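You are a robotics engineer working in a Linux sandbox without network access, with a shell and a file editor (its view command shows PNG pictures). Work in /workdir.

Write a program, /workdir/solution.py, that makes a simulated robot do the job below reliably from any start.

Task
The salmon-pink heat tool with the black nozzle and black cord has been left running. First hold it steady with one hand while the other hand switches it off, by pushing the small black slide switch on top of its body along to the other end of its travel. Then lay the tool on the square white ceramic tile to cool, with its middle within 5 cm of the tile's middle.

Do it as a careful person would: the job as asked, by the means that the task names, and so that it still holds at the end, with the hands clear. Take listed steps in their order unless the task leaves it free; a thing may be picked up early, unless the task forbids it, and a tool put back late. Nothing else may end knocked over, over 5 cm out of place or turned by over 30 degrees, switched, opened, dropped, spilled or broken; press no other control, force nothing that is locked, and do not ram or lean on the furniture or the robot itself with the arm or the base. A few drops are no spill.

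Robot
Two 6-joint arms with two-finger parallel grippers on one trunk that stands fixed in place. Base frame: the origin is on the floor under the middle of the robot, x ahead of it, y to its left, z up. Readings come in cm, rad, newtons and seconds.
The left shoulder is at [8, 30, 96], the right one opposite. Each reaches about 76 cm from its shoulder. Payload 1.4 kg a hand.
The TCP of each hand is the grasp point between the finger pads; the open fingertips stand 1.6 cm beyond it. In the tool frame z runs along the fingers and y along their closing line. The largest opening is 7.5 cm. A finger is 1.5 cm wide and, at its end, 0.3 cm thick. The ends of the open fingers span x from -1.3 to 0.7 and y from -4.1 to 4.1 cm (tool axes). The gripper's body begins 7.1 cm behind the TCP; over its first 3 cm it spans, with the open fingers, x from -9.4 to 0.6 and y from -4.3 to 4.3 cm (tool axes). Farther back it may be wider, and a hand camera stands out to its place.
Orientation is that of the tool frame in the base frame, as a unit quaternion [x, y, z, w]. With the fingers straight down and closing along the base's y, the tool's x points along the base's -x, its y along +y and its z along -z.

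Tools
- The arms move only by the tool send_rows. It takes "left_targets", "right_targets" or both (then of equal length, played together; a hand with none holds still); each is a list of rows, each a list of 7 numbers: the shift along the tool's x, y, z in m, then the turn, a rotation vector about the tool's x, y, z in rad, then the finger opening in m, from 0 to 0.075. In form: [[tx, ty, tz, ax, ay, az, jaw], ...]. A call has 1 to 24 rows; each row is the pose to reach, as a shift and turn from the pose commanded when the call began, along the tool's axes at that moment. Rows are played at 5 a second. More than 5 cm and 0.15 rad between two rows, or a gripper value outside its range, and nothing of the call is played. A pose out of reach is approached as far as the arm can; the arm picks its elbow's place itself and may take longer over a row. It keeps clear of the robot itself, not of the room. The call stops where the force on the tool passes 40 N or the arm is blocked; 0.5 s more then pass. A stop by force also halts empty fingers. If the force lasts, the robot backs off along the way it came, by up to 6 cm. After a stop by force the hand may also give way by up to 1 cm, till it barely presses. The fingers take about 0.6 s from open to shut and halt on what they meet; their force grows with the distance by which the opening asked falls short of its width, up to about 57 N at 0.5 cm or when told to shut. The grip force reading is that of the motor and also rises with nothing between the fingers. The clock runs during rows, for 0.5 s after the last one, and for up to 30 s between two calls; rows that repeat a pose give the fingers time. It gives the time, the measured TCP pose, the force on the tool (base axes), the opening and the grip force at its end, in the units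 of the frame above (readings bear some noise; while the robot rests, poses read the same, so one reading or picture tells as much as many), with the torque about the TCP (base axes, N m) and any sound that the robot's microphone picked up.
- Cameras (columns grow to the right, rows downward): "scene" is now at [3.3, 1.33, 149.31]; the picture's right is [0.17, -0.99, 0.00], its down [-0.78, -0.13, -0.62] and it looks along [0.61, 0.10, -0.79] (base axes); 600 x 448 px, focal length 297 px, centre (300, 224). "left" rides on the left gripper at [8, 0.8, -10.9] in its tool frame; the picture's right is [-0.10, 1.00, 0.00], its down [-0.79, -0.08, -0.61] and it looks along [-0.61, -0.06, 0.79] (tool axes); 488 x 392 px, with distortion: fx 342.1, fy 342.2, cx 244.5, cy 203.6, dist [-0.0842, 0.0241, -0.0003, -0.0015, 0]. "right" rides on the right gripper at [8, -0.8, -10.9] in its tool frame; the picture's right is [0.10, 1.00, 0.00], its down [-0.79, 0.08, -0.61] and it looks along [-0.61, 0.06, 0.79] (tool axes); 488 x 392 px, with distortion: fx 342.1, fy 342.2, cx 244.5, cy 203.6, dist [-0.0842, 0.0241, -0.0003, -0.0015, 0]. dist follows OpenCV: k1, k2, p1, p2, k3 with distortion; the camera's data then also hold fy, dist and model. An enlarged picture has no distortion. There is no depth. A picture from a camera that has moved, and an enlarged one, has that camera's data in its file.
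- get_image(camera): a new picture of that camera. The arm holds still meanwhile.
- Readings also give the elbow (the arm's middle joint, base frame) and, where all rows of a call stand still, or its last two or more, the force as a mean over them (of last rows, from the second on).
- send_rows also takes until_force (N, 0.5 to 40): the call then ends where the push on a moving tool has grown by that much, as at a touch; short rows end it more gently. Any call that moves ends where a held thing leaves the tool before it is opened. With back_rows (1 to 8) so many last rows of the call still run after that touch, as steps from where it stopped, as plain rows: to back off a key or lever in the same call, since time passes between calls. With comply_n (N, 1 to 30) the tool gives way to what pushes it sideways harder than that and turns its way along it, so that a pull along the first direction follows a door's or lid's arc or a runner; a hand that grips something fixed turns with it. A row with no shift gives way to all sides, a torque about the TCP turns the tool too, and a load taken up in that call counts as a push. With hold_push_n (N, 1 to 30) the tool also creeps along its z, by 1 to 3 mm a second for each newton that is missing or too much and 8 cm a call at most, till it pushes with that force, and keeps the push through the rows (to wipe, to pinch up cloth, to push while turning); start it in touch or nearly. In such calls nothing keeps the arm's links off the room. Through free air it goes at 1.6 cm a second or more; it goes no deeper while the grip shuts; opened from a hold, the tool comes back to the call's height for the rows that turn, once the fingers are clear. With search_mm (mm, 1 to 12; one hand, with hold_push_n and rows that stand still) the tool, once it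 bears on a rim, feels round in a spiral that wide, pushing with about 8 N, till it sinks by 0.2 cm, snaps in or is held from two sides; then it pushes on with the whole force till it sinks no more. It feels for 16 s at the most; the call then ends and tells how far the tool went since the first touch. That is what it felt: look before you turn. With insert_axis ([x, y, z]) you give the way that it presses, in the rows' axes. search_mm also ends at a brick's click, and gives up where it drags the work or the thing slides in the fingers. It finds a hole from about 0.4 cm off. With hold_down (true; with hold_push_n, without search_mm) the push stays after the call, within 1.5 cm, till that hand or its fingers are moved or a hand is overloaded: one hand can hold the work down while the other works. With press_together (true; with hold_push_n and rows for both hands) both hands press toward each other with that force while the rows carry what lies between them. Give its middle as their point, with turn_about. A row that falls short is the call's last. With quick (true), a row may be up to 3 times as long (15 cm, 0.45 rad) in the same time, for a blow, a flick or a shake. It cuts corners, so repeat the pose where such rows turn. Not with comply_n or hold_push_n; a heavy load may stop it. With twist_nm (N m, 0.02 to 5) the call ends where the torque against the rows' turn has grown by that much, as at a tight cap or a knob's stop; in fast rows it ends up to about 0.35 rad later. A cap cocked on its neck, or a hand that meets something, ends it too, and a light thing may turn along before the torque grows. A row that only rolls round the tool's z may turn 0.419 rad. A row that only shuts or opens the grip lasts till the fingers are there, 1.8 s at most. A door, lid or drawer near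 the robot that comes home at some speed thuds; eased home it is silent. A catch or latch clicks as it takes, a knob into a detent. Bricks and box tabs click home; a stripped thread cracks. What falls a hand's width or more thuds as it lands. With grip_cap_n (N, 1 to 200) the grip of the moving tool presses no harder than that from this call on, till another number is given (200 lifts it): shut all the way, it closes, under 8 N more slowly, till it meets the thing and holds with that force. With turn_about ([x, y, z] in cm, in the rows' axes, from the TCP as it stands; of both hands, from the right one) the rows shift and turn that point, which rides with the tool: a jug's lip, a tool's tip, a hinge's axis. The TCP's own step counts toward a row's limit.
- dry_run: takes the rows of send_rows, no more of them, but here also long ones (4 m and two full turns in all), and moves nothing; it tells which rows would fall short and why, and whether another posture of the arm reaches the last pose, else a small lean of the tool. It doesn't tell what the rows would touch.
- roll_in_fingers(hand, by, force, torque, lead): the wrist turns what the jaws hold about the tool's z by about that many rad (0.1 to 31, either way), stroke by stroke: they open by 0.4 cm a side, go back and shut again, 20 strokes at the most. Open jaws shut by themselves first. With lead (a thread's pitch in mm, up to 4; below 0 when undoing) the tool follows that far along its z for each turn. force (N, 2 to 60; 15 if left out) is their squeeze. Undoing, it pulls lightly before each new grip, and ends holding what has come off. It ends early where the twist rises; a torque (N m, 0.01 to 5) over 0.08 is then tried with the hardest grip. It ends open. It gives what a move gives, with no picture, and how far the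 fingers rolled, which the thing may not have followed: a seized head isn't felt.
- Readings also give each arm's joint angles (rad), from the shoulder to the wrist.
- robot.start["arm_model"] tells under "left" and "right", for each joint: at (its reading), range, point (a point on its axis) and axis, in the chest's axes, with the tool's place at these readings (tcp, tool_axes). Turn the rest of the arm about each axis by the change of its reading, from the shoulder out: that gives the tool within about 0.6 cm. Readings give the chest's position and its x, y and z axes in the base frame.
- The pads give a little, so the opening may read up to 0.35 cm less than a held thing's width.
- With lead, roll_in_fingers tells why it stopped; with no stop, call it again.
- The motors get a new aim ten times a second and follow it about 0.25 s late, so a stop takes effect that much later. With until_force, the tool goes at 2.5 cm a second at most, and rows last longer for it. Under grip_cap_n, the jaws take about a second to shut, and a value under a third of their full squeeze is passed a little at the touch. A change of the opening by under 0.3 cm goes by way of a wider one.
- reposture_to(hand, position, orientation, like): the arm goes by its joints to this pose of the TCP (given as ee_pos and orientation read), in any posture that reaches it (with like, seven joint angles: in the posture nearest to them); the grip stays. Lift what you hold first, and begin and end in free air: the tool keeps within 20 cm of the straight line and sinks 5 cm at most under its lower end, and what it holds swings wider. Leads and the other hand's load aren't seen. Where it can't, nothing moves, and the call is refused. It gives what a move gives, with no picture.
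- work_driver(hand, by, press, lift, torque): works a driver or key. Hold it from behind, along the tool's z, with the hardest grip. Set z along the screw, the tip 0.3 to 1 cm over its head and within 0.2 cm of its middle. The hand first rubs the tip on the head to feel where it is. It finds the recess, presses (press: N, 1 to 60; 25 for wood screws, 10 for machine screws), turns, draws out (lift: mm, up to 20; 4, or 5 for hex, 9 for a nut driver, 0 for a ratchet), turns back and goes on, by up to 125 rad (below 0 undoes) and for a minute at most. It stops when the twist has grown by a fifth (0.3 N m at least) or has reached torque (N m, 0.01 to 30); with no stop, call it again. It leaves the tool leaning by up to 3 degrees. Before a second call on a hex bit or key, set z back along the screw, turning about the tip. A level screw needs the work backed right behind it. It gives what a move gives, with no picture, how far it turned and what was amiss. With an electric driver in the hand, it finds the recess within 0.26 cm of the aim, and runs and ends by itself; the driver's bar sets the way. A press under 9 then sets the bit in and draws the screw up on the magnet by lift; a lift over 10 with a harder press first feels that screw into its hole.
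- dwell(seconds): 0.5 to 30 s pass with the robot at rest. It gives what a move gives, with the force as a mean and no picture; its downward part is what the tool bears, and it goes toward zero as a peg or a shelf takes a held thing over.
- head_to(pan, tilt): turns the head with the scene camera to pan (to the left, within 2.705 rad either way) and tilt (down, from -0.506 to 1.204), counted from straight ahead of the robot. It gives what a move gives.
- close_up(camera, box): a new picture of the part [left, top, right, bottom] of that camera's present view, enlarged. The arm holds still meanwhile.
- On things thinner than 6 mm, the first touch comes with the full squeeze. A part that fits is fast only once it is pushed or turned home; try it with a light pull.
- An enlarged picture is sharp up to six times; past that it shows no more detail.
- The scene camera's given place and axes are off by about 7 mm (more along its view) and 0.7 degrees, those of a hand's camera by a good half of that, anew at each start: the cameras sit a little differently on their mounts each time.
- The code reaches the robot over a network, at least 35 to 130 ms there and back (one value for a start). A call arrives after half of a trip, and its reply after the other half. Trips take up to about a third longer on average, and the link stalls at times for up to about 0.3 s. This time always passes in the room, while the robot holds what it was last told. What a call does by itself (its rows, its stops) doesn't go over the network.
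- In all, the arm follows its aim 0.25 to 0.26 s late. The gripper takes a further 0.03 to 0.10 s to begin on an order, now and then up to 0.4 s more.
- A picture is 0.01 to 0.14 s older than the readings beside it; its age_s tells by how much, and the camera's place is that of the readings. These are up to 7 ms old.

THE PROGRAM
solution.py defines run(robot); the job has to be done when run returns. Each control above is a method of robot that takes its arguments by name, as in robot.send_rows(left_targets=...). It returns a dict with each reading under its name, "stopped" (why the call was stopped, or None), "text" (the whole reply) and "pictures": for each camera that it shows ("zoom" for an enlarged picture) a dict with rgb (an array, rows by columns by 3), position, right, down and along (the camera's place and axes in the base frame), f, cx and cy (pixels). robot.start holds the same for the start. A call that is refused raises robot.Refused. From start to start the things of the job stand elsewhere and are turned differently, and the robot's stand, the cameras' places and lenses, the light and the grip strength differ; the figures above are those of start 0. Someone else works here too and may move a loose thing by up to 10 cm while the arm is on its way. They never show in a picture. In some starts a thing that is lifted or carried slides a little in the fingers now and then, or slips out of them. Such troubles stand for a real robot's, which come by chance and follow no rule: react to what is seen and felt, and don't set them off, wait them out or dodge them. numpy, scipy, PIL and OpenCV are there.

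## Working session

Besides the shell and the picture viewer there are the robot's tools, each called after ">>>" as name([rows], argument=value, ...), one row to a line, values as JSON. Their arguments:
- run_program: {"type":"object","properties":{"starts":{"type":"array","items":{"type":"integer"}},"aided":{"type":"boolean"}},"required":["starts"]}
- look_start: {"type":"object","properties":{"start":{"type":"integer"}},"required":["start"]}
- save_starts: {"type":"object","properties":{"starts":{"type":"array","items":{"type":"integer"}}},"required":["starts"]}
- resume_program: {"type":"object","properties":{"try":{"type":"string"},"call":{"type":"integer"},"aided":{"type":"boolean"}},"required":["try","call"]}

Start 0 reads:
time_s: 0.0
left_ee_pos: [39.68, 29.95, 88.55]
left_orientation: [0.004, 1.0, 0.002, 0.0]
left_wrist_force: [-0.6, -0.9, 0.1]
left_moment: [-0.03, 0.0, 0.02]
left_width: 7.5
left_gripper_force: 0.2
left_joint angles: [0.003, 0.466, 0.0, 1.627, 1.049, 1.574, -0.005]
left_elbow: [19.79, 29.99, 119.61]
right_ee_pos: [39.38, -30.05, 88.52]
right_orientation: [-0.001, 1.0, 0.003, -0.007]
right_wrist_force: [-0.1, -0.1, -0.5]
right_moment: [0.04, -0.01, 0.01]
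right_width: 7.5
right_gripper_force: 0.1
right_joint angles: [-0.003, 0.468, 0.0, 1.628, 1.059, 1.564, -0.005]
right_elbow: [19.91, -30.02, 119.59]
chest position: [-0.01, -0.01, 96.0]
chest axes: [[1.0, 0.0, 0.0], [0.0, 1.0, 0.0], [0.0, 0.0, 1.0]]
head pan, tilt: [0.166, 0.908]
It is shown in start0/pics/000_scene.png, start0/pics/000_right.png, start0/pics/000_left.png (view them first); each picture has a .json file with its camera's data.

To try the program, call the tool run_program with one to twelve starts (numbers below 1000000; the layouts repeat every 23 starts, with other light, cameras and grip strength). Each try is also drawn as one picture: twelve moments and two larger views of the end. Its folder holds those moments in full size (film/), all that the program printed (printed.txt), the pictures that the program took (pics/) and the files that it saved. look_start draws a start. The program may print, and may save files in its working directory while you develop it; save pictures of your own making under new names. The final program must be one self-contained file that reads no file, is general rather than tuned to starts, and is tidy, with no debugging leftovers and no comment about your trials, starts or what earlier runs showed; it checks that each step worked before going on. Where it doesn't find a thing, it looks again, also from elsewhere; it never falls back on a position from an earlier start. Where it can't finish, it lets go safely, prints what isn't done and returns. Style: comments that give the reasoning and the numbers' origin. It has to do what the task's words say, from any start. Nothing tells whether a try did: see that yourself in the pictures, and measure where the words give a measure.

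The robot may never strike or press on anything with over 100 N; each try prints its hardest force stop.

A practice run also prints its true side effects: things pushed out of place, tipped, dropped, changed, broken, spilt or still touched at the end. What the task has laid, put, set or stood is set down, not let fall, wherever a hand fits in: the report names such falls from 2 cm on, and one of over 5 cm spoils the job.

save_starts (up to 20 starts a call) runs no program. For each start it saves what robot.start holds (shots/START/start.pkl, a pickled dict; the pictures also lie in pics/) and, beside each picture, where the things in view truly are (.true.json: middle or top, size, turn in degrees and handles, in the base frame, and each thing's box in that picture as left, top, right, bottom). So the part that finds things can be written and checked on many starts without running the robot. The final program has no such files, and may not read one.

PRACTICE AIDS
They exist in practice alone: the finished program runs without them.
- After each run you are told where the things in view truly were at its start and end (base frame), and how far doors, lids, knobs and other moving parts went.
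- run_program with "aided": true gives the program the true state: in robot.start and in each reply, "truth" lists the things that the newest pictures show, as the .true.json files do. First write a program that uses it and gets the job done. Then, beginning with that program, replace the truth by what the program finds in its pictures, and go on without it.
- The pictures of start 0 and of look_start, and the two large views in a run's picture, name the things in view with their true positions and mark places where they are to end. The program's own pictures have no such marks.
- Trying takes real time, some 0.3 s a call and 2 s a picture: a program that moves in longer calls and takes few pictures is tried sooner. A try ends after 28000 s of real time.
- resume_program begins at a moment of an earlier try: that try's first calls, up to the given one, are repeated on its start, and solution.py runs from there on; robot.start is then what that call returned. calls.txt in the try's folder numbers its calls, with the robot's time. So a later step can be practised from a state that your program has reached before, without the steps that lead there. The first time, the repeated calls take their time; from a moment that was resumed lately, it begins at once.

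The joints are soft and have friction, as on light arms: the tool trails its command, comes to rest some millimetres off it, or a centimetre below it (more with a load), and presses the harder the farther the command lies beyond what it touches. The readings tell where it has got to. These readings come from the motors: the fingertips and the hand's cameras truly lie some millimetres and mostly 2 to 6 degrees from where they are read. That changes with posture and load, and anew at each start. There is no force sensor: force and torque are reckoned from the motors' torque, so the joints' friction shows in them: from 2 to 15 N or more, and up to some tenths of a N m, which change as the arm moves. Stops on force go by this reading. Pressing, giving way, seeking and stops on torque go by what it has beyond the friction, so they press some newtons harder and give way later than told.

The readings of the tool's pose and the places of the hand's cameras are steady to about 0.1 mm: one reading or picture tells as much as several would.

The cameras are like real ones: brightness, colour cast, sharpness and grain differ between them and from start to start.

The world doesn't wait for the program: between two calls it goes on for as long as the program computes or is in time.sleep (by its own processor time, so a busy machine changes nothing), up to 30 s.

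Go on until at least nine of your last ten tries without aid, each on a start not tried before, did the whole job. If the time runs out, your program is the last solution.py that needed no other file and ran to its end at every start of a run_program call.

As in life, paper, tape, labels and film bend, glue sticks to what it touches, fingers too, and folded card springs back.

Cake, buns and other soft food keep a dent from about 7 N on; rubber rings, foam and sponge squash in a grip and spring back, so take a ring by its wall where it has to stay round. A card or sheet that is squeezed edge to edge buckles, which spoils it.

```bash
cd /workdir; ls -laR . | head -50; cat start0/pics/*.json; nproc; free -g; python3 -c "import sys, numpy, scipy, cv2, PIL; print(sys.version, numpy.__version__, scipy.__version__, cv2.__version__, PIL.__version__)"
```

```text
.:
total 16
drwxr-xr-x  4 agent agent 4096 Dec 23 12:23 .
drwxr-xr-x 22 root  root  4096 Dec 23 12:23 ..
drwxr-xr-x  2 agent agent 4096 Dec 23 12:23 pics
drwxr-xr-x  3 agent agent 4096 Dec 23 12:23 start0

./pics:
total 8
drwxr-xr-x 2 agent agent 4096 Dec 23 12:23 .
drwxr-xr-x 4 agent agent 4096 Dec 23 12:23 ..

./start0:
total 12
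drwxr-xr-x 3 agent agent 4096 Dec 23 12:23 .
drwxr-xr-x 4 agent agent 4096 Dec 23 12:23 ..
drwxr-xr-x 2 agent agent 4096 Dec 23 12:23 pics

./start0/pics:
total 840
drwxr-xr-x 2 agent agent   4096 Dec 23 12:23 .
drwxr-xr-x 3 agent agent   4096 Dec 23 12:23 ..
-rw-r--r-- 1 agent agent    275 Jan  1  1970 000_left.json
-rw-r--r-- 1 agent agent 199947 Jan  1  1970 000_left.png
-rw-r--r-- 1 agent agent    275 Jan  1  1970 000_right.json
-rw-r--r-- 1 agent agent 244438 Jan  1  1970 000_right.png
-rw-r--r-- 1 agent agent    192 Jan  1  1970 000_scene.json
-rw-r--r-- 1 agent agent 392578 Jan  1  1970 000_scene.png
{"position": [31.7, 30.76, 99.51], "right": [0.1069, 0.9942, 0.0042], "down": [0.7854, -0.0871, 0.6127], "along": [0.6096, -0.0622, -0.7902], "f": 342.1, "cx": 244.5, "cy": 203.6, "fy": 342.2, "dist": [-0.0842, 0.0241, -0.0003, -0.0015, 0], "model": "radial", "age_s": 0.105}{"position": [31.45, -30.89, 99.54], "right": [-0.0969, 0.9953, 0.0086], "down": [0.7948, 0.0721, 0.6026], "along": [0.5991, 0.0652, -0.798], "f": 342.1, "cx": 244.5, "cy": 203.6, "fy": 342.2, "dist": [-0.0842, 0.0241, -0.0003, -0.0015, 0], "model": "radial", "age_s": 0.131}{"position": [3.3, 1.33, 149.31], "right": [0.1655, -0.9862, 0.0], "down": [-0.7767, -0.1303, -0.6163], "along": [0.6078, 0.102, -0.7875], "f": 296.6, "cx": 300.0, "cy": 224.0, "age_s": 0.137}2
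               total        used        free      shared  buff/cache   available
Mem:               3           0           3           0           0           3
Swap:              0           0           0
3.13.15 (main, Aug  5 2026, 12:25:43) [GCC 15.3.0] 2.3.5 1.16.1 4.12.0 12.3.0
```

View /workdir/start0/pics/000_scene.png

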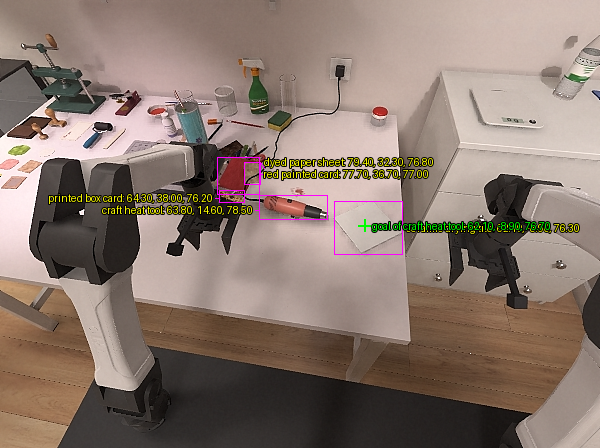

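View /workdir/start0/pics/000_right.png

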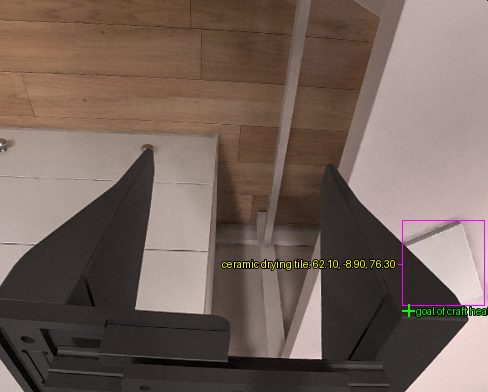

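View /workdir/start0/pics/000_left.png

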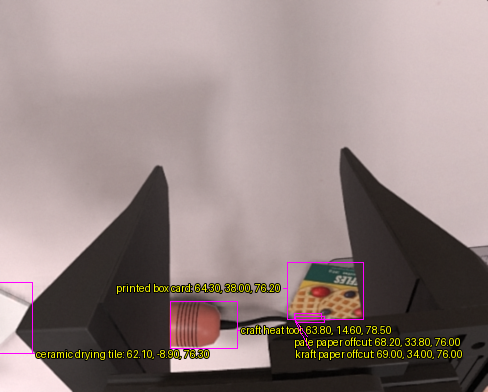

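>>> save_starts(starts=[0,1,2,3,4,5,6,7,8,9,10,11,12,13,14,15,16,17,18,19])

```text
shots/0: start.pkl, pics/000_scene.true.json, pics/000_right.true.json, pics/000_left.true.json
shots/1: start.pkl, pics/000_scene.true.json, pics/000_right.true.json, pics/000_left.true.json
shots/2: start.pkl, pics/000_scene.true.json, pics/000_right.true.json, pics/000_left.true.json
shots/3: start.pkl, pics/000_scene.true.json, pics/000_right.true.json, pics/000_left.true.json
shots/4: start.pkl, pics/000_scene.true.json, pics/000_right.true.json, pics/000_left.true.json
shots/5: start.pkl, pics/000_scene.true.json, pics/000_right.true.json, pics/000_left.true.json
shots/6: start.pkl, pics/000_scene.true.json, pics/000_right.true.json, pics/000_left.true.json
shots/7: start.pkl, pics/000_scene.true.json, pics/000_right.true.json, pics/000_left.true.json
shots/8: start.pkl, pics/000_scene.true.json, pics/000_right.true.json, pics/000_left.true.json
shots/9: start.pkl, pics/000_scene.true.json, pics/000_right.true.json, pics/000_left.true.json
shots/10: start.pkl, pics/000_scene.true.json, pics/000_right.true.json, pics/000_left.true.json
shots/11: start.pkl, pics/000_scene.true.json, pics/000_right.true.json, pics/000_left.true.json
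shots/12: start.pkl, pics/000_scene.true.json, pics/000_right.true.json, pics/000_left.true.json
shots/13: start.pkl, pics/000_scene.true.json, pics/000_right.true.json, pics/000_left.true.json
shots/14: start.pkl, pics/000_scene.true.json, pics/000_right.true.json, pics/000_left.true.json
shots/15: start.pkl, pics/000_scene.true.json, pics/000_right.true.json, pics/000_left.true.json
shots/16: start.pkl, pics/000_scene.true.json, pics/000_right.true.json, pics/000_left.true.json
shots/17: start.pkl, pics/000_scene.true.json, pics/000_right.true.json, pics/000_left.true.json
shots/18: start.pkl, pics/000_scene.true.json, pics/000_right.true.json, pics/000_left.true.json
shots/19: start.pkl, pics/000_scene.true.json, pics/000_right.true.json, pics/000_left.true.json
```

>>> save_starts(starts=[20,21,22])

```text
shots/20: start.pkl, pics/000_scene.true.json, pics/000_right.true.json, pics/000_left.true.json
shots/21: start.pkl, pics/000_scene.true.json, pics/000_right.true.json, pics/000_left.true.json
shots/22: start.pkl, pics/000_scene.true.json, pics/000_right.true.json, pics/000_left.true.json
```

```bash
cd /workdir; cat shots/0/pics/000_scene.true.json; echo; python3 -c "
import pickle, numpy as np
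s=pickle.load(open('shots/0/start.pkl','rb'))
for k,v in s.items():
    if k=='pictures':
        for c,p in v.items(): print(c,{a:(b.shape if hasattr(b,'shape') and a=='rgb' else b) for a,b in p.items()})
    else: print(k,':',v)
"
python3 - <<'E'
import json,pickle
for i in range(23):
    t=json.load(open(f'/workdir/shots/{i}/pics/000_scene.true.json'))
    s=pickle.load(open(f'/workdir/shots/{i}/start.pkl','rb'))
    print(i, s['chest position'], s['head pan, tilt'], s['left_ee_pos'], s['right_ee_pos'])
    L=t if isinstance(t,list) else t.get('things',t)
    for o in L:
        if 'heat' in str(o) or 'tile' in str(o): print('   ',o)
E
```

```text
{"time_s": 0.0, "things": [{"name": "craft heat tool", "centre": [63.8, 14.6, 78.5], "size": [21.4, 4.8, 4.8], "yaw": 82.0, "tilt": 2, "foot_top_z": [76.0, 81.0], "box": [259, 195, 327, 219]}, {"name": "drying tile", "top": [62.1, -8.9, 76.7], "size": [13.0, 13.0], "yaw": 38.0}, {"name": "printed box card", "centre": [64.3, 38.0, 76.2], "size": [11.2, 8.8, 0.0], "yaw": -108.0, "tilt": 0, "foot_top_z": [76.2, 76.2], "box": [219, 190, 244, 202]}, {"name": "pale paper offcut", "centre": [68.2, 33.8, 76.0], "corners": [[68.9, 34.8, 76.0], [68.1, 35.6, 76.0], [67.3, 32.6, 76.0], [68.4, 32.1, 76.0]], "top_z": 76.0, "own_corners": [[68.1, 35.6, 76.0], [67.3, 32.6, 76.0], [68.4, 32.1, 76.0], [68.9, 34.8, 76.0]], "lies_open": 1.0}, {"name": "kraft paper offcut", "centre": [69.0, 34.0, 76.0], "corners": [[70.1, 35.6, 76.0], [68.3, 35.8, 76.0], [67.9, 32.5, 76.0], [69.8, 32.1, 76.0]], "top_z": 76.0, "own_corners": [[68.3, 35.8, 76.0], [67.9, 32.5, 76.0], [69.8, 32.1, 76.0], [70.1, 35.6, 76.0]], "lies_open": 1.0}, {"name": "ceramic drying tile", "centre": [62.1, -8.9, 76.3], "size": [15.0, 15.0, 0.7], "yaw": 38.0, "tilt": 0, "foot_top_z":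 [76.0, 76.7], "box": [334, 201, 402, 254]}, {"name": "red painted card", "centre": [77.7, 36.7, 77.0], "size": [15.2, 10.7, 0.0], "yaw": -4.0, "tilt": 6, "foot_top_z": [76.0, 78.0], "box": [217, 157, 259, 194]}, {"name": "dyed paper sheet", "centre": [79.4, 32.3, 76.8], "corners": [[85.0, 31.2, 77.2], [83.1, 36.1, 77.5], [73.8, 33.5, 76.5], [75.5, 28.4, 76.0]], "top_z": 77.5, "own_corners": [[73.8, 33.5, 76.5], [75.5, 28.4, 76.0], [85.0, 31.2, 77.2], [83.1, 36.1, 77.5]], "lies_open": 1.0, "box": [244, 162, 260, 184]}]}
stopped : None
text : time_s: 0.0
left_ee_pos: [39.68, 29.95, 88.55]
left_orientation: [0.004, 1.0, 0.002, 0.0]
left_wrist_force: [-0.6, -0.9, 0.1]
left_moment: [-0.03, 0.0, 0.02]
left_width: 7.5
left_gripper_force: 0.2
left_joint angles: [0.003, 0.466, 0.0, 1.627, 1.049, 1.574, -0.005]
left_elbow: [19.79, 29.99, 119.61]
right_ee_pos: [39.38, -30.05, 88.52]
right_orientation: [-0.001, 1.0, 0.003, -0.007]
right_wrist_force: [-0.1, -0.1, -0.5]
right_moment: [0.04, -0.01, 0.01]
right_width: 7.5
right_gripper_force: 0.1
right_joint angles: [-0.003, 0.468, 0.0, 1.628, 1.059, 1.564, -0.005]
right_elbow: [19.91, -30.02, 119.59]
chest position: [-0.01, -0.01, 96.0]
chest axes: [[1.0, 0.0, 0.0], [0.0, 1.0, 0.0], [0.0, 0.0, 1.0]]
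head pan, tilt: [0.166, 0.908]
time_s : 0.0
left_ee_pos : [39.68, 29.95, 88.55]
left_orientation : [0.004, 1.0, 0.002, 0.0]
left_wrist_force : [-0.6, -0.9, 0.1]
left_moment : [-0.03, 0.0, 0.02]
left_width : 7.5
left_gripper_force : 0.2
left_joint angles : [0.003, 0.466, 0.0, 1.627, 1.049, 1.574, -0.005]
left_elbow : [19.79, 29.99, 119.61]
right_ee_pos : [39.38, -30.05, 88.52]
right_orientation : [-0.001, 1.0, 0.003, -0.007]
right_wrist_force : [-0.1, -0.1, -0.5]
right_moment : [0.04, -0.01, 0.01]
right_width : 7.5
right_gripper_force : 0.1
right_joint angles : [-0.003, 0.468, 0.0, 1.628, 1.059, 1.564, -0.005]
right_elbow : [19.91, -30.02, 119.59]
chest position : [-0.01, -0.01, 96.0]
chest axes : [[1.0, 0.0, 0.0], [0.0, 1.0, 0.0], [0.0, 0.0, 1.0]]
head pan, tilt : [0.166, 0.908]
scene {'position': array([  3.3 ,   1.33, 149.31]), 'right': array([ 0.1655, -0.9862,  0.    ]), 'down': array([-0.7767, -0.1303, -0.6163]), 'along': array([ 0.6078,  0.102 , -0.7875]), 'f': 296.6, 'cx': 300.0, 'cy': 224.0, 'age_s': 0.137, 'rgb': (448, 600, 3)}
right {'position': array([ 31.45, -30.89,  99.54]), 'right': array([-0.0969,  0.9953,  0.0086]), 'down': array([0.7948, 0.0721, 0.6026]), 'along': array([ 0.5991,  0.0652, -0.798 ]), 'f': 342.1, 'cx': 244.5, 'cy': 203.6, 'fy': 342.2, 'dist': array([-0.0842,  0.0241, -0.0003, -0.0015,  0.    ]), 'model': 'radial', 'age_s': 0.131, 'rgb': (392, 488, 3)}
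left {'position': array([31.7 , 30.76, 99.51]), 'right': array([0.1069, 0.9942, 0.0042]), 'down': array([ 0.7854, -0.0871,  0.6127]), 'along': array([ 0.6096, -0.0622, -0.7902]), 'f': 342.1, 'cx': 244.5, 'cy': 203.6, 'fy': 342.2, 'dist': array([-0.0842,  0.0241, -0.0003, -0.0015,  0.    ]), 'model': 'radial', 'age_s': 0.105, 'rgb': (392, 488, 3)}
arm_model : {'left': {'at': [0.00297, 0.4653, 0.0, 1.62734, 1.04824, 1.57411, -0.00489], 'range': [[-2.58309, 3.01942], [-1.53589, 2.05949], [0.0, 0.0], [0.03491, 3.05433], [-1.53589, 1.53589], [0.03491, 3.10669], [-2.05949, 2.05949]], 'point': [[6.0, 30.0, -4.09], [8.0, 29.99, 0.0], [8.0, 29.99, 0.0], [19.84, 29.96, 23.59], [44.08, 29.88, 16.59], [48.03, 29.87, 9.19], [44.08, 29.9, 5.66]], 'axis': [[0.0, 0.0, -1.0], [0.003, 1.0, 0.0], [0.0, 0.0, 0.0], [0.003, 1.0, 0.0], [0.003, 1.0, 0.0], [1.0, -0.003, 0.0008], [-0.0008, -0.0032, 1.0]], 'slides': [False, False, False, False, False, False, False], 'tcp': [39.69, 29.97, -7.45], 'tool_axes': [[-1.0, 0.0079, -0.0007], [0.0079, 1.0, 0.0032], [0.0008, 0.0032, -1.0]]}, 'right': {'at': [-0.00367, 0.46757, 0.0, 1.62822, 1.05907, 1.56434, -0.00471], 'range': [[-2.58309, 3.01942], [-1.53589, 2.05949], [0.0, 0.0], [0.03491, 3.05433], [-1.53589, 1.53589], [0.03491, 3.10669], [-2.05949, 2.05949]], 'point': [[6.0, -30.0, -4.09], [8.0, -30.0, 0.0], [8.0, -30.0, 0.0], [19.9, -30.05, 23.57], [44.11, -30.14, 16.48], [47.96, -30.15, 9.03], [43.96, -30.12, 5.55]], 'axis': [[0.0, 0.0, 1.0], [0.0037, 1.0, 0.0], [0.0, 0.0, 0.0], [0.0037, 1.0, 0.0], [0.0037, 1.0, 0.0], [-0.9999, 0.0037, 0.0132], [-0.0131, 0.0065, -0.9999]], 'slides': [False, False, False, False, False, False, False], 'tcp': [39.39, -30.04, -7.49], 'tool_axes': [[-0.9999, -0.0011, 0.0131], [-0.001, 1.0, 0.0065], [-0.0131, 0.0065, -0.9999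]]}}
0 [-0.01, -0.01, 96.0] [0.166, 0.908] [39.68, 29.95, 88.55] [39.38, -30.05, 88.52]
    {'name': 'craft heat tool', 'centre': [63.8, 14.6, 78.5], 'size': [21.4, 4.8, 4.8], 'yaw': 82.0, 'tilt': 2, 'foot_top_z': [76.0, 81.0], 'box': [259, 195, 327, 219]}
    {'name': 'drying tile', 'top': [62.1, -8.9, 76.7], 'size': [13.0, 13.0], 'yaw': 38.0}
    {'name': 'ceramic drying tile', 'centre': [62.1, -8.9, 76.3], 'size': [15.0, 15.0, 0.7], 'yaw': 38.0, 'tilt': 0, 'foot_top_z': [76.0, 76.7], 'box': [334, 201, 402, 254]}
1 [0.01, -0.01, 96.0] [0.368, 0.764] [39.54, 30.18, 88.61] [39.75, -30.3, 88.45]
    {'name': 'craft heat tool', 'centre': [54.2, 18.4, 78.4], 'size': [21.4, 4.8, 4.8], 'yaw': 35.0, 'tilt': 0, 'foot_top_z': [76.0, 80.8], 'box': [297, 245, 319, 292]}
    {'name': 'drying tile', 'top': [69.3, -4.4, 76.7], 'size': [13.0, 13.0], 'yaw': 93.0}
    {'name': 'ceramic drying tile', 'centre': [69.3, -4.4, 76.3], 'size': [15.0, 15.0, 0.7], 'yaw': 93.0, 'tilt': 0, 'foot_top_z': [76.0, 76.7], 'box': [351, 241, 391, 277]}
2 [-0.01, 0.01, 95.98] [0.288, 0.969] [39.67, 30.24, 89.3] [40.08, -29.96, 89.0]
    {'name': 'craft heat tool', 'centre': [55.4, 8.7, 78.4], 'size': [21.4, 4.8, 4.8], 'yaw': 0.0, 'tilt': 0, 'foot_top_z': [76.0, 80.8], 'box': [317, 193, 339, 245]}
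    {'name': 'drying tile', 'top': [54.3, -9.1, 76.7], 'size': [13.0, 13.0], 'yaw': 72.0}
    {'name': 'ceramic drying tile', 'centre': [54.3, -9.1, 76.3], 'size': [15.0, 15.0, 0.7], 'yaw': 72.0, 'tilt': 0, 'foot_top_z': [76.0, 76.7], 'box': [348, 211, 408, 264]}
3 [0.02, -0.01, 95.99] [-0.145, 0.798] [39.69, 29.8, 88.5] [39.47, -30.08, 88.44]
    {'name': 'craft heat tool', 'centre': [56.5, 14.1, 78.4], 'size': [21.4, 4.8, 4.8], 'yaw': -1.0, 'tilt': 0, 'foot_top_z': [76.0, 80.8], 'box': [209, 243, 227, 309]}
    {'name': 'drying tile', 'top': [63.8, -12.5, 76.7], 'size': [13.0, 13.0], 'yaw': -32.0}
    {'name': 'ceramic drying tile', 'centre': [63.8, -12.5, 76.3], 'size': [15.0, 15.0, 0.7], 'yaw': -32.0, 'tilt': 0, 'foot_top_z': [76.0, 76.7], 'box': [274, 226, 336, 275]}
4 [-0.01, -0.02, 95.98] [0.295, 0.89] [39.78, 29.68, 88.53] [39.77, -30.04, 88.46]
    {'name': 'craft heat tool', 'centre': [51.8, 17.1, 78.4], 'size': [21.4, 4.8, 4.8], 'yaw': -160.0, 'tilt': 0, 'foot_top_z': [76.0, 80.8], 'box': [293, 212, 308, 263]}
    {'name': 'drying tile', 'top': [44.9, -6.8, 76.7], 'size': [13.0, 13.0], 'yaw': -16.0}
    {'name': 'ceramic drying tile', 'centre': [44.9, -6.8, 76.3], 'size': [15.0, 15.0, 0.7], 'yaw': -16.0, 'tilt': 0, 'foot_top_z': [76.0, 76.7], 'box': [331, 247, 392, 305]}
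5 [-0.0, -0.01, 96.0] [-0.195, 0.946] [39.44, 29.81, 88.51] [39.73, -30.0, 88.43]
    {'name': 'craft heat tool', 'centre': [57.5, 20.2, 78.4], 'size': [21.4, 4.8, 4.8], 'yaw': -1.0, 'tilt': 0, 'foot_top_z': [76.0, 80.8], 'box': [203, 203, 219, 257]}
    {'name': 'drying tile', 'top': [49.4, -6.7, 76.7], 'size': [13.0, 13.0], 'yaw': 172.0}
    {'name': 'ceramic drying tile', 'centre': [49.4, -6.7, 76.3], 'size': [15.0, 15.0, 0.7], 'yaw': 172.0, 'tilt': 0, 'foot_top_z': [76.0, 76.7], 'box': [269, 220, 315, 260]}
6 [-0.0, 0.0, 95.99] [0.143, 0.649] [39.74, 29.93, 88.5] [39.79, -30.0, 88.44]
    {'name': 'craft heat tool', 'centre': [65.7, 14.0, 78.5], 'size': [21.4, 4.8, 4.8], 'yaw': 122.0, 'tilt': 2, 'foot_top_z': [75.9, 81.0], 'box': [268, 263, 318, 286]}
    {'name': 'drying tile', 'top': [67.6, -9.2, 76.7], 'size': [13.0, 13.0], 'yaw': -147.0}
    {'name': 'ceramic drying tile', 'centre': [67.6, -9.2, 76.3], 'size': [15.0, 15.0, 0.7], 'yaw': -147.0, 'tilt': 0, 'foot_top_z': [76.0, 76.7], 'box': [326, 261, 377, 300]}
7 [-0.0, 0.01, 96.01] [0.257, 0.74] [39.7, 30.31, 88.63] [39.75, -30.01, 88.46]
    {'name': 'craft heat tool', 'centre': [59.5, 16.0, 78.4], 'size': [21.4, 4.8, 4.8], 'yaw': 49.0, 'tilt': 0, 'foot_top_z': [76.0, 80.8], 'box': [283, 251, 326, 300]}
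    {'name': 'drying tile', 'top': [59.0, -10.1, 76.7], 'size': [13.0, 13.0], 'yaw': 111.0}
    {'name': 'ceramic drying tile', 'centre': [59.0, -10.1, 76.3], 'size': [15.0, 15.0, 0.7], 'yaw': 111.0, 'tilt': 0, 'foot_top_z': [76.0, 76.7], 'box': [355, 274, 420, 323]}
8 [0.0, -0.02, 95.99] [0.021, 0.899] [39.68, 29.95, 88.55] [39.79, -29.84, 88.46]
    {'name': 'craft heat tool', 'centre': [57.2, 8.0, 78.4], 'size': [21.4, 4.8, 4.8], 'yaw': 77.0, 'tilt': 0, 'foot_top_z': [76.0, 80.8], 'box': [252, 219, 318, 241]}
    {'name': 'drying tile', 'top': [51.7, -16.0, 76.7], 'size': [13.0, 13.0], 'yaw': -123.0}
    {'name': 'ceramic drying tile', 'centre': [51.7, -16.0, 76.3], 'size': [15.0, 15.0, 0.7], 'yaw': -123.0, 'tilt': 0, 'foot_top_z': [76.0, 76.7], 'box': [328, 224, 393, 280]}
9 [0.0, -0.02, 96.0] [-0.03, 1.08] [39.71, 30.07, 88.44] [39.73, -30.08, 88.42]
    {'name': 'craft heat tool', 'centre': [59.8, 17.2, 78.4], 'size': [21.4, 4.8, 4.8], 'yaw': 31.0, 'tilt': 0, 'foot_top_z': [76.0, 80.8], 'box': [226, 150, 260, 195]}
    {'name': 'drying tile', 'top': [48.1, -11.4, 76.7], 'size': [13.0, 13.0], 'yaw': -120.0}
    {'name': 'ceramic drying tile', 'centre': [48.1, -11.4, 76.3], 'size': [15.0, 15.0, 0.7], 'yaw': -120.0, 'tilt': 0, 'foot_top_z': [76.0, 76.7], 'box': [297, 177, 356, 229]}
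10 [-0.02, 0.01, 95.99] [-0.229, 1.007] [39.71, 30.05, 88.48] [39.74, -30.28, 88.46]
    {'name': 'craft heat tool', 'centre': [45.3, 1.3, 78.4], 'size': [21.4, 4.8, 4.8], 'yaw': -95.0, 'tilt': 0, 'foot_top_z': [76.0, 80.8], 'box': [221, 221, 294, 241]}
    {'name': 'drying tile', 'top': [59.0, -14.6, 76.7], 'size': [13.0, 13.0], 'yaw': 168.0}
    {'name': 'ceramic drying tile', 'centre': [59.0, -14.6, 76.3], 'size': [15.0, 15.0, 0.7], 'yaw': 168.0, 'tilt': 0, 'foot_top_z': [76.0, 76.7], 'box': [276, 176, 322, 211]}
11 [-0.0, 0.0, 96.0] [0.237, 0.909] [39.9, 29.87, 88.46] [39.79, -30.0, 88.44]
    {'name': 'craft heat tool', 'centre': [62.0, 10.3, 78.5], 'size': [21.4, 4.8, 4.8], 'yaw': 131.0, 'tilt': 2, 'foot_top_z': [75.9, 81.0], 'box': [285, 203, 347, 233]}
    {'name': 'drying tile', 'top': [58.0, -12.9, 76.7], 'size': [13.0, 13.0], 'yaw': -112.0}
    {'name': 'ceramic drying tile', 'centre': [58.0, -12.9, 76.3], 'size': [15.0, 15.0, 0.7], 'yaw': -112.0, 'tilt': 0, 'foot_top_z': [76.0, 76.7], 'box': [355, 219, 421, 277]}
12 [0.01, -0.0, 96.0] [0.293, 0.859] [39.54, 29.71, 88.58] [39.69, -30.31, 88.44]
    {'name': 'craft heat tool', 'centre': [57.0, 24.3, 78.4], 'size': [21.4, 4.8, 4.8], 'yaw': -18.0, 'tilt': 0, 'foot_top_z': [76.0, 80.8], 'box': [263, 210, 302, 252]}
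    {'name': 'heat tool switch', 'centre': [57.8, 24.0, 81.2], 'handles': [[57.8, 24.0, 81.3]], 'moves': 'slides', 'axis': [-0.95, 0.31, 0.0], 'now': 0.9, 'shut_open': [0.0, 0.9]}
    {'name': 'drying tile', 'top': [67.8, -3.3, 76.7], 'size': [13.0, 13.0], 'yaw': -13.0}
    {'name': 'ceramic drying tile', 'centre': [67.8, -3.3, 76.3], 'size': [15.0, 15.0, 0.7], 'yaw': -13.0, 'tilt': 0, 'foot_top_z': [76.0, 76.7], 'box': [338, 208, 390, 251]}
13 [0.0, -0.01, 96.01] [0.209, 1.025] [39.88, 29.98, 88.44] [39.69, -29.93, 88.43]
    {'name': 'craft heat tool', 'centre': [62.7, 8.2, 78.4], 'size': [21.4, 4.8, 4.8], 'yaw': -178.0, 'tilt': 0, 'foot_top_z': [76.0, 80.8], 'box': [305, 155, 323, 204]}
    {'name': 'drying tile', 'top': [49.4, -14.7, 76.7], 'size': [13.0, 13.0], 'yaw': 176.0}
    {'name': 'ceramic drying tile', 'centre': [49.4, -14.7, 76.3], 'size': [15.0, 15.0, 0.7], 'yaw': 176.0, 'tilt': 0, 'foot_top_z': [76.0, 76.7], 'box': [351, 201, 404, 251]}
14 [-0.0, -0.02, 96.0] [0.058, 0.962] [39.89, 29.97, 88.53] [39.73, -30.11, 88.47]
    {'name': 'craft heat tool', 'centre': [46.2, 14.7, 78.4], 'size': [21.4, 4.8, 4.8], 'yaw': 166.0, 'tilt': 0, 'foot_top_z': [76.0, 80.8], 'box': [238, 204, 274, 272]}
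    {'name': 'heat tool switch', 'centre': [45.4, 14.9, 81.2], 'handles': [[45.4, 14.9, 81.3]], 'moves': 'slides', 'axis': [0.97, -0.24, 0.0], 'now': 0.9, 'shut_open': [0.0, 0.9]}
    {'name': 'drying tile', 'top': [52.0, -8.9, 76.7], 'size': [13.0, 13.0], 'yaw': 166.0}
    {'name': 'ceramic drying tile', 'centre': [52.0, -8.9, 76.3], 'size': [15.0, 15.0, 0.7], 'yaw': 166.0, 'tilt': 0, 'foot_top_z': [76.0, 76.7], 'box': [309, 201, 371, 255]}
15 [-0.0, 0.01, 95.99] [-0.248, 1.051] [40.12, 30.33, 89.11] [39.93, -30.02, 88.47]
    {'name': 'craft heat tool', 'centre': [53.3, 13.8, 78.4], 'size': [21.4, 4.8, 4.8], 'yaw': -173.0, 'tilt': 0, 'foot_top_z': [76.0, 80.8], 'box': [203, 180, 227, 239]}
    {'name': 'heat tool switch', 'centre': [52.4, 13.7, 81.2], 'handles': [[52.4, 13.7, 81.3]], 'moves': 'slides', 'axis': [0.99, 0.12, 0.0], 'now': 0.9, 'shut_open': [0.0, 0.9]}
    {'name': 'drying tile', 'top': [67.5, -8.2, 76.7], 'size': [13.0, 13.0], 'yaw': -170.0}
    {'name': 'ceramic drying tile', 'centre': [67.5, -8.2, 76.3], 'size': [15.0, 15.0, 0.7], 'yaw': -170.0, 'tilt': 0, 'foot_top_z': [76.0, 76.7], 'box': [249, 145, 304, 189]}
16 [-0.01, -0.01, 96.01] [0.291, 0.967] [39.94, 29.97, 88.62] [39.9, -30.32, 88.47]
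    {'name': 'craft heat tool', 'centre': [56.1, 25.0, 78.4], 'size': [21.4, 4.8, 4.8], 'yaw': -45.0, 'tilt': 0, 'foot_top_z': [76.0, 80.8], 'box': [249, 187, 308, 216]}
    {'name': 'heat tool switch', 'centre': [56.7, 24.4, 81.2], 'handles': [[56.7, 24.4, 81.3]], 'moves': 'slides', 'axis': [-0.71, 0.71, 0.0], 'now': 0.9, 'shut_open': [0.0, 0.9]}
    {'name': 'drying tile', 'top': [66.9, 3.5, 76.7], 'size': [13.0, 13.0], 'yaw': 149.0}
    {'name': 'ceramic drying tile', 'centre': [66.9, 3.5, 76.3], 'size': [15.0, 15.0, 0.7], 'yaw': 149.0, 'tilt': 0, 'foot_top_z': [76.0, 76.7], 'box': [317, 175, 376, 220]}
17 [0.01, 0.01, 95.99] [0.127, 0.932] [39.37, 29.75, 89.01] [39.7, -30.19, 88.45]
    {'name': 'craft heat tool', 'centre': [54.0, 11.8, 78.4], 'size': [21.4, 4.8, 4.8], 'yaw': 83.0, 'tilt': 0, 'foot_top_z': [76.0, 80.8], 'box': [254, 217, 317, 238]}
    {'name': 'heat tool switch', 'centre': [54.1, 12.7, 81.2], 'handles': [[54.1, 12.7, 81.3]], 'moves': 'slides', 'axis': [-0.12, -0.99, 0.0], 'now': 0.9, 'shut_open': [0.0, 0.9]}
    {'name': 'drying tile', 'top': [44.8, -16.8, 76.7], 'size': [13.0, 13.0], 'yaw': -155.0}
    {'name': 'ceramic drying tile', 'centre': [44.8, -16.8, 76.3], 'size': [15.0, 15.0, 0.7], 'yaw': -155.0, 'tilt': 0, 'foot_top_z': [76.0, 76.7], 'box': [339, 239, 404, 293]}
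18 [-0.01, -0.01, 96.01] [0.211, 1.107] [39.76, 29.96, 88.56] [39.69, -30.05, 88.45]
    {'name': 'craft heat tool', 'centre': [53.1, 21.4, 78.4], 'size': [21.4, 4.8, 4.8], 'yaw': -178.0, 'tilt': 0, 'foot_top_z': [76.0, 80.8], 'box': [256, 142, 279, 199]}
    {'name': 'heat tool switch', 'centre': [52.2, 21.4, 81.2], 'handles': [[52.2, 21.4, 81.3]], 'moves': 'slides', 'axis': [1.0, 0.03, 0.0], 'now': 0.9, 'shut_open': [0.0, 0.9]}
    {'name': 'drying tile', 'top': [57.3, -13.0, 76.7], 'size': [13.0, 13.0], 'yaw': -81.0}
    {'name': 'ceramic drying tile', 'centre': [57.3, -13.0, 76.3], 'size': [15.0, 15.0, 0.7], 'yaw': -81.0, 'tilt': 0, 'foot_top_z': [76.0, 76.7], 'box': [354, 161, 405, 202]}
    {'name': 'heat tool cord', 'centre': [79.7, 12.0, 78.8], 'corners': [[119.8, 6.2, 89.3], [40.6, 20.8, 78.1], [40.4, 18.5, 77.3], [119.7, 6.0, 90.0]], 'top_z': 90.0, 'box': [259, 21, 350, 209]}
19 [-0.0, 0.0, 96.0] [0.145, 0.967] [39.8, 30.27, 88.54] [39.77, -30.19, 88.45]
    {'name': 'craft heat tool', 'centre': [61.4, 15.9, 78.4], 'size': [21.4, 4.8, 4.8], 'yaw': -79.0, 'tilt': 0, 'foot_top_z': [76.0, 80.8], 'box': [257, 191, 313, 206]}
    {'name': 'drying tile', 'top': [57.3, -7.5, 76.7], 'size': [13.0, 13.0], 'yaw': 141.0}
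    {'name': 'ceramic drying tile', 'centre': [57.3, -7.5, 76.3], 'size': [15.0, 15.0, 0.7], 'yaw': 141.0, 'tilt': 0, 'foot_top_z': [76.0, 76.7], 'box': [316, 195, 372, 240]}
20 [-0.01, 0.01, 96.01] [0.215, 1.035] [39.85, 30.27, 88.6] [39.72, -29.98, 88.44]
    {'name': 'craft heat tool', 'centre': [54.7, 14.8, 78.4], 'size': [21.4, 4.8, 4.8], 'yaw': 58.0, 'tilt': 0, 'foot_top_z': [76.0, 80.8], 'box': [263, 170, 319, 216]}
    {'name': 'drying tile', 'top': [56.6, -15.1, 76.7], 'size': [13.0, 13.0], 'yaw': 92.0}
    {'name': 'ceramic drying tile', 'centre': [56.6, -15.1, 76.3], 'size': [15.0, 15.0, 0.7], 'yaw': 92.0, 'tilt': 0, 'foot_top_z': [76.0, 76.7], 'box': [364, 184, 419, 235]}
21 [-0.01, 0.0, 95.98] [-0.225, 1.096] [39.92, 30.16, 88.5] [39.73, -29.99, 88.45]
    {'name': 'craft heat tool', 'centre': [54.7, 15.2, 78.4], 'size': [21.4, 4.8, 4.8], 'yaw': 32.0, 'tilt': 0, 'foot_top_z': [76.0, 80.8], 'box': [198, 172, 241, 215]}
    {'name': 'drying tile', 'top': [51.6, -11.5, 76.7], 'size': [13.0, 13.0], 'yaw': 128.0}
    {'name': 'ceramic drying tile', 'centre': [51.6, -11.5, 76.3], 'size': [15.0, 15.0, 0.7], 'yaw': 128.0, 'tilt': 0, 'foot_top_z': [76.0, 76.7], 'box': [269, 164, 330, 216]}
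22 [-0.01, -0.0, 95.98] [0.098, 1.014] [39.71, 29.81, 88.51] [39.79, -30.02, 88.44]
    {'name': 'craft heat tool', 'centre': [64.5, 14.5, 78.5], 'size': [21.4, 4.8, 4.8], 'yaw': 141.0, 'tilt': 2, 'foot_top_z': [75.9, 81.0], 'box': [259, 170, 302, 203]}
    {'name': 'drying tile', 'top': [48.2, -9.8, 76.7], 'size': [13.0, 13.0], 'yaw': 169.0}
    {'name': 'ceramic drying tile', 'centre': [48.2, -9.8, 76.3], 'size': [15.0, 15.0, 0.7], 'yaw': 169.0, 'tilt': 0, 'foot_top_z': [76.0, 76.7], 'box': [316, 207, 365, 252]}
```

```bash
cd /workdir; mkdir -p dev; python3 - <<'E'
import pickle, numpy as np, cv2
ims=[]
for i in range(23):
    s=pickle.load(open(f'/workdir/shots/{i}/start.pkl','rb'))
    im=s['pictures']['scene']['rgb'].copy()
    im=cv2.resize(im,(600,448))
    cv2.putText(im,str(i),(5,25),0,0.9,(255,255,0),2)
    ims.append(im)
ims.append(np.zeros_like(ims[0]))
for k in range(4):
    sub=ims[6*k:6*k+6]
    m=np.vstack([np.hstack(sub[:3]),np.hstack(sub[3:])])
    cv2.imwrite(f'dev/m{k}.png',m[:,:,::-1])
E
```

```text
(no output)
```

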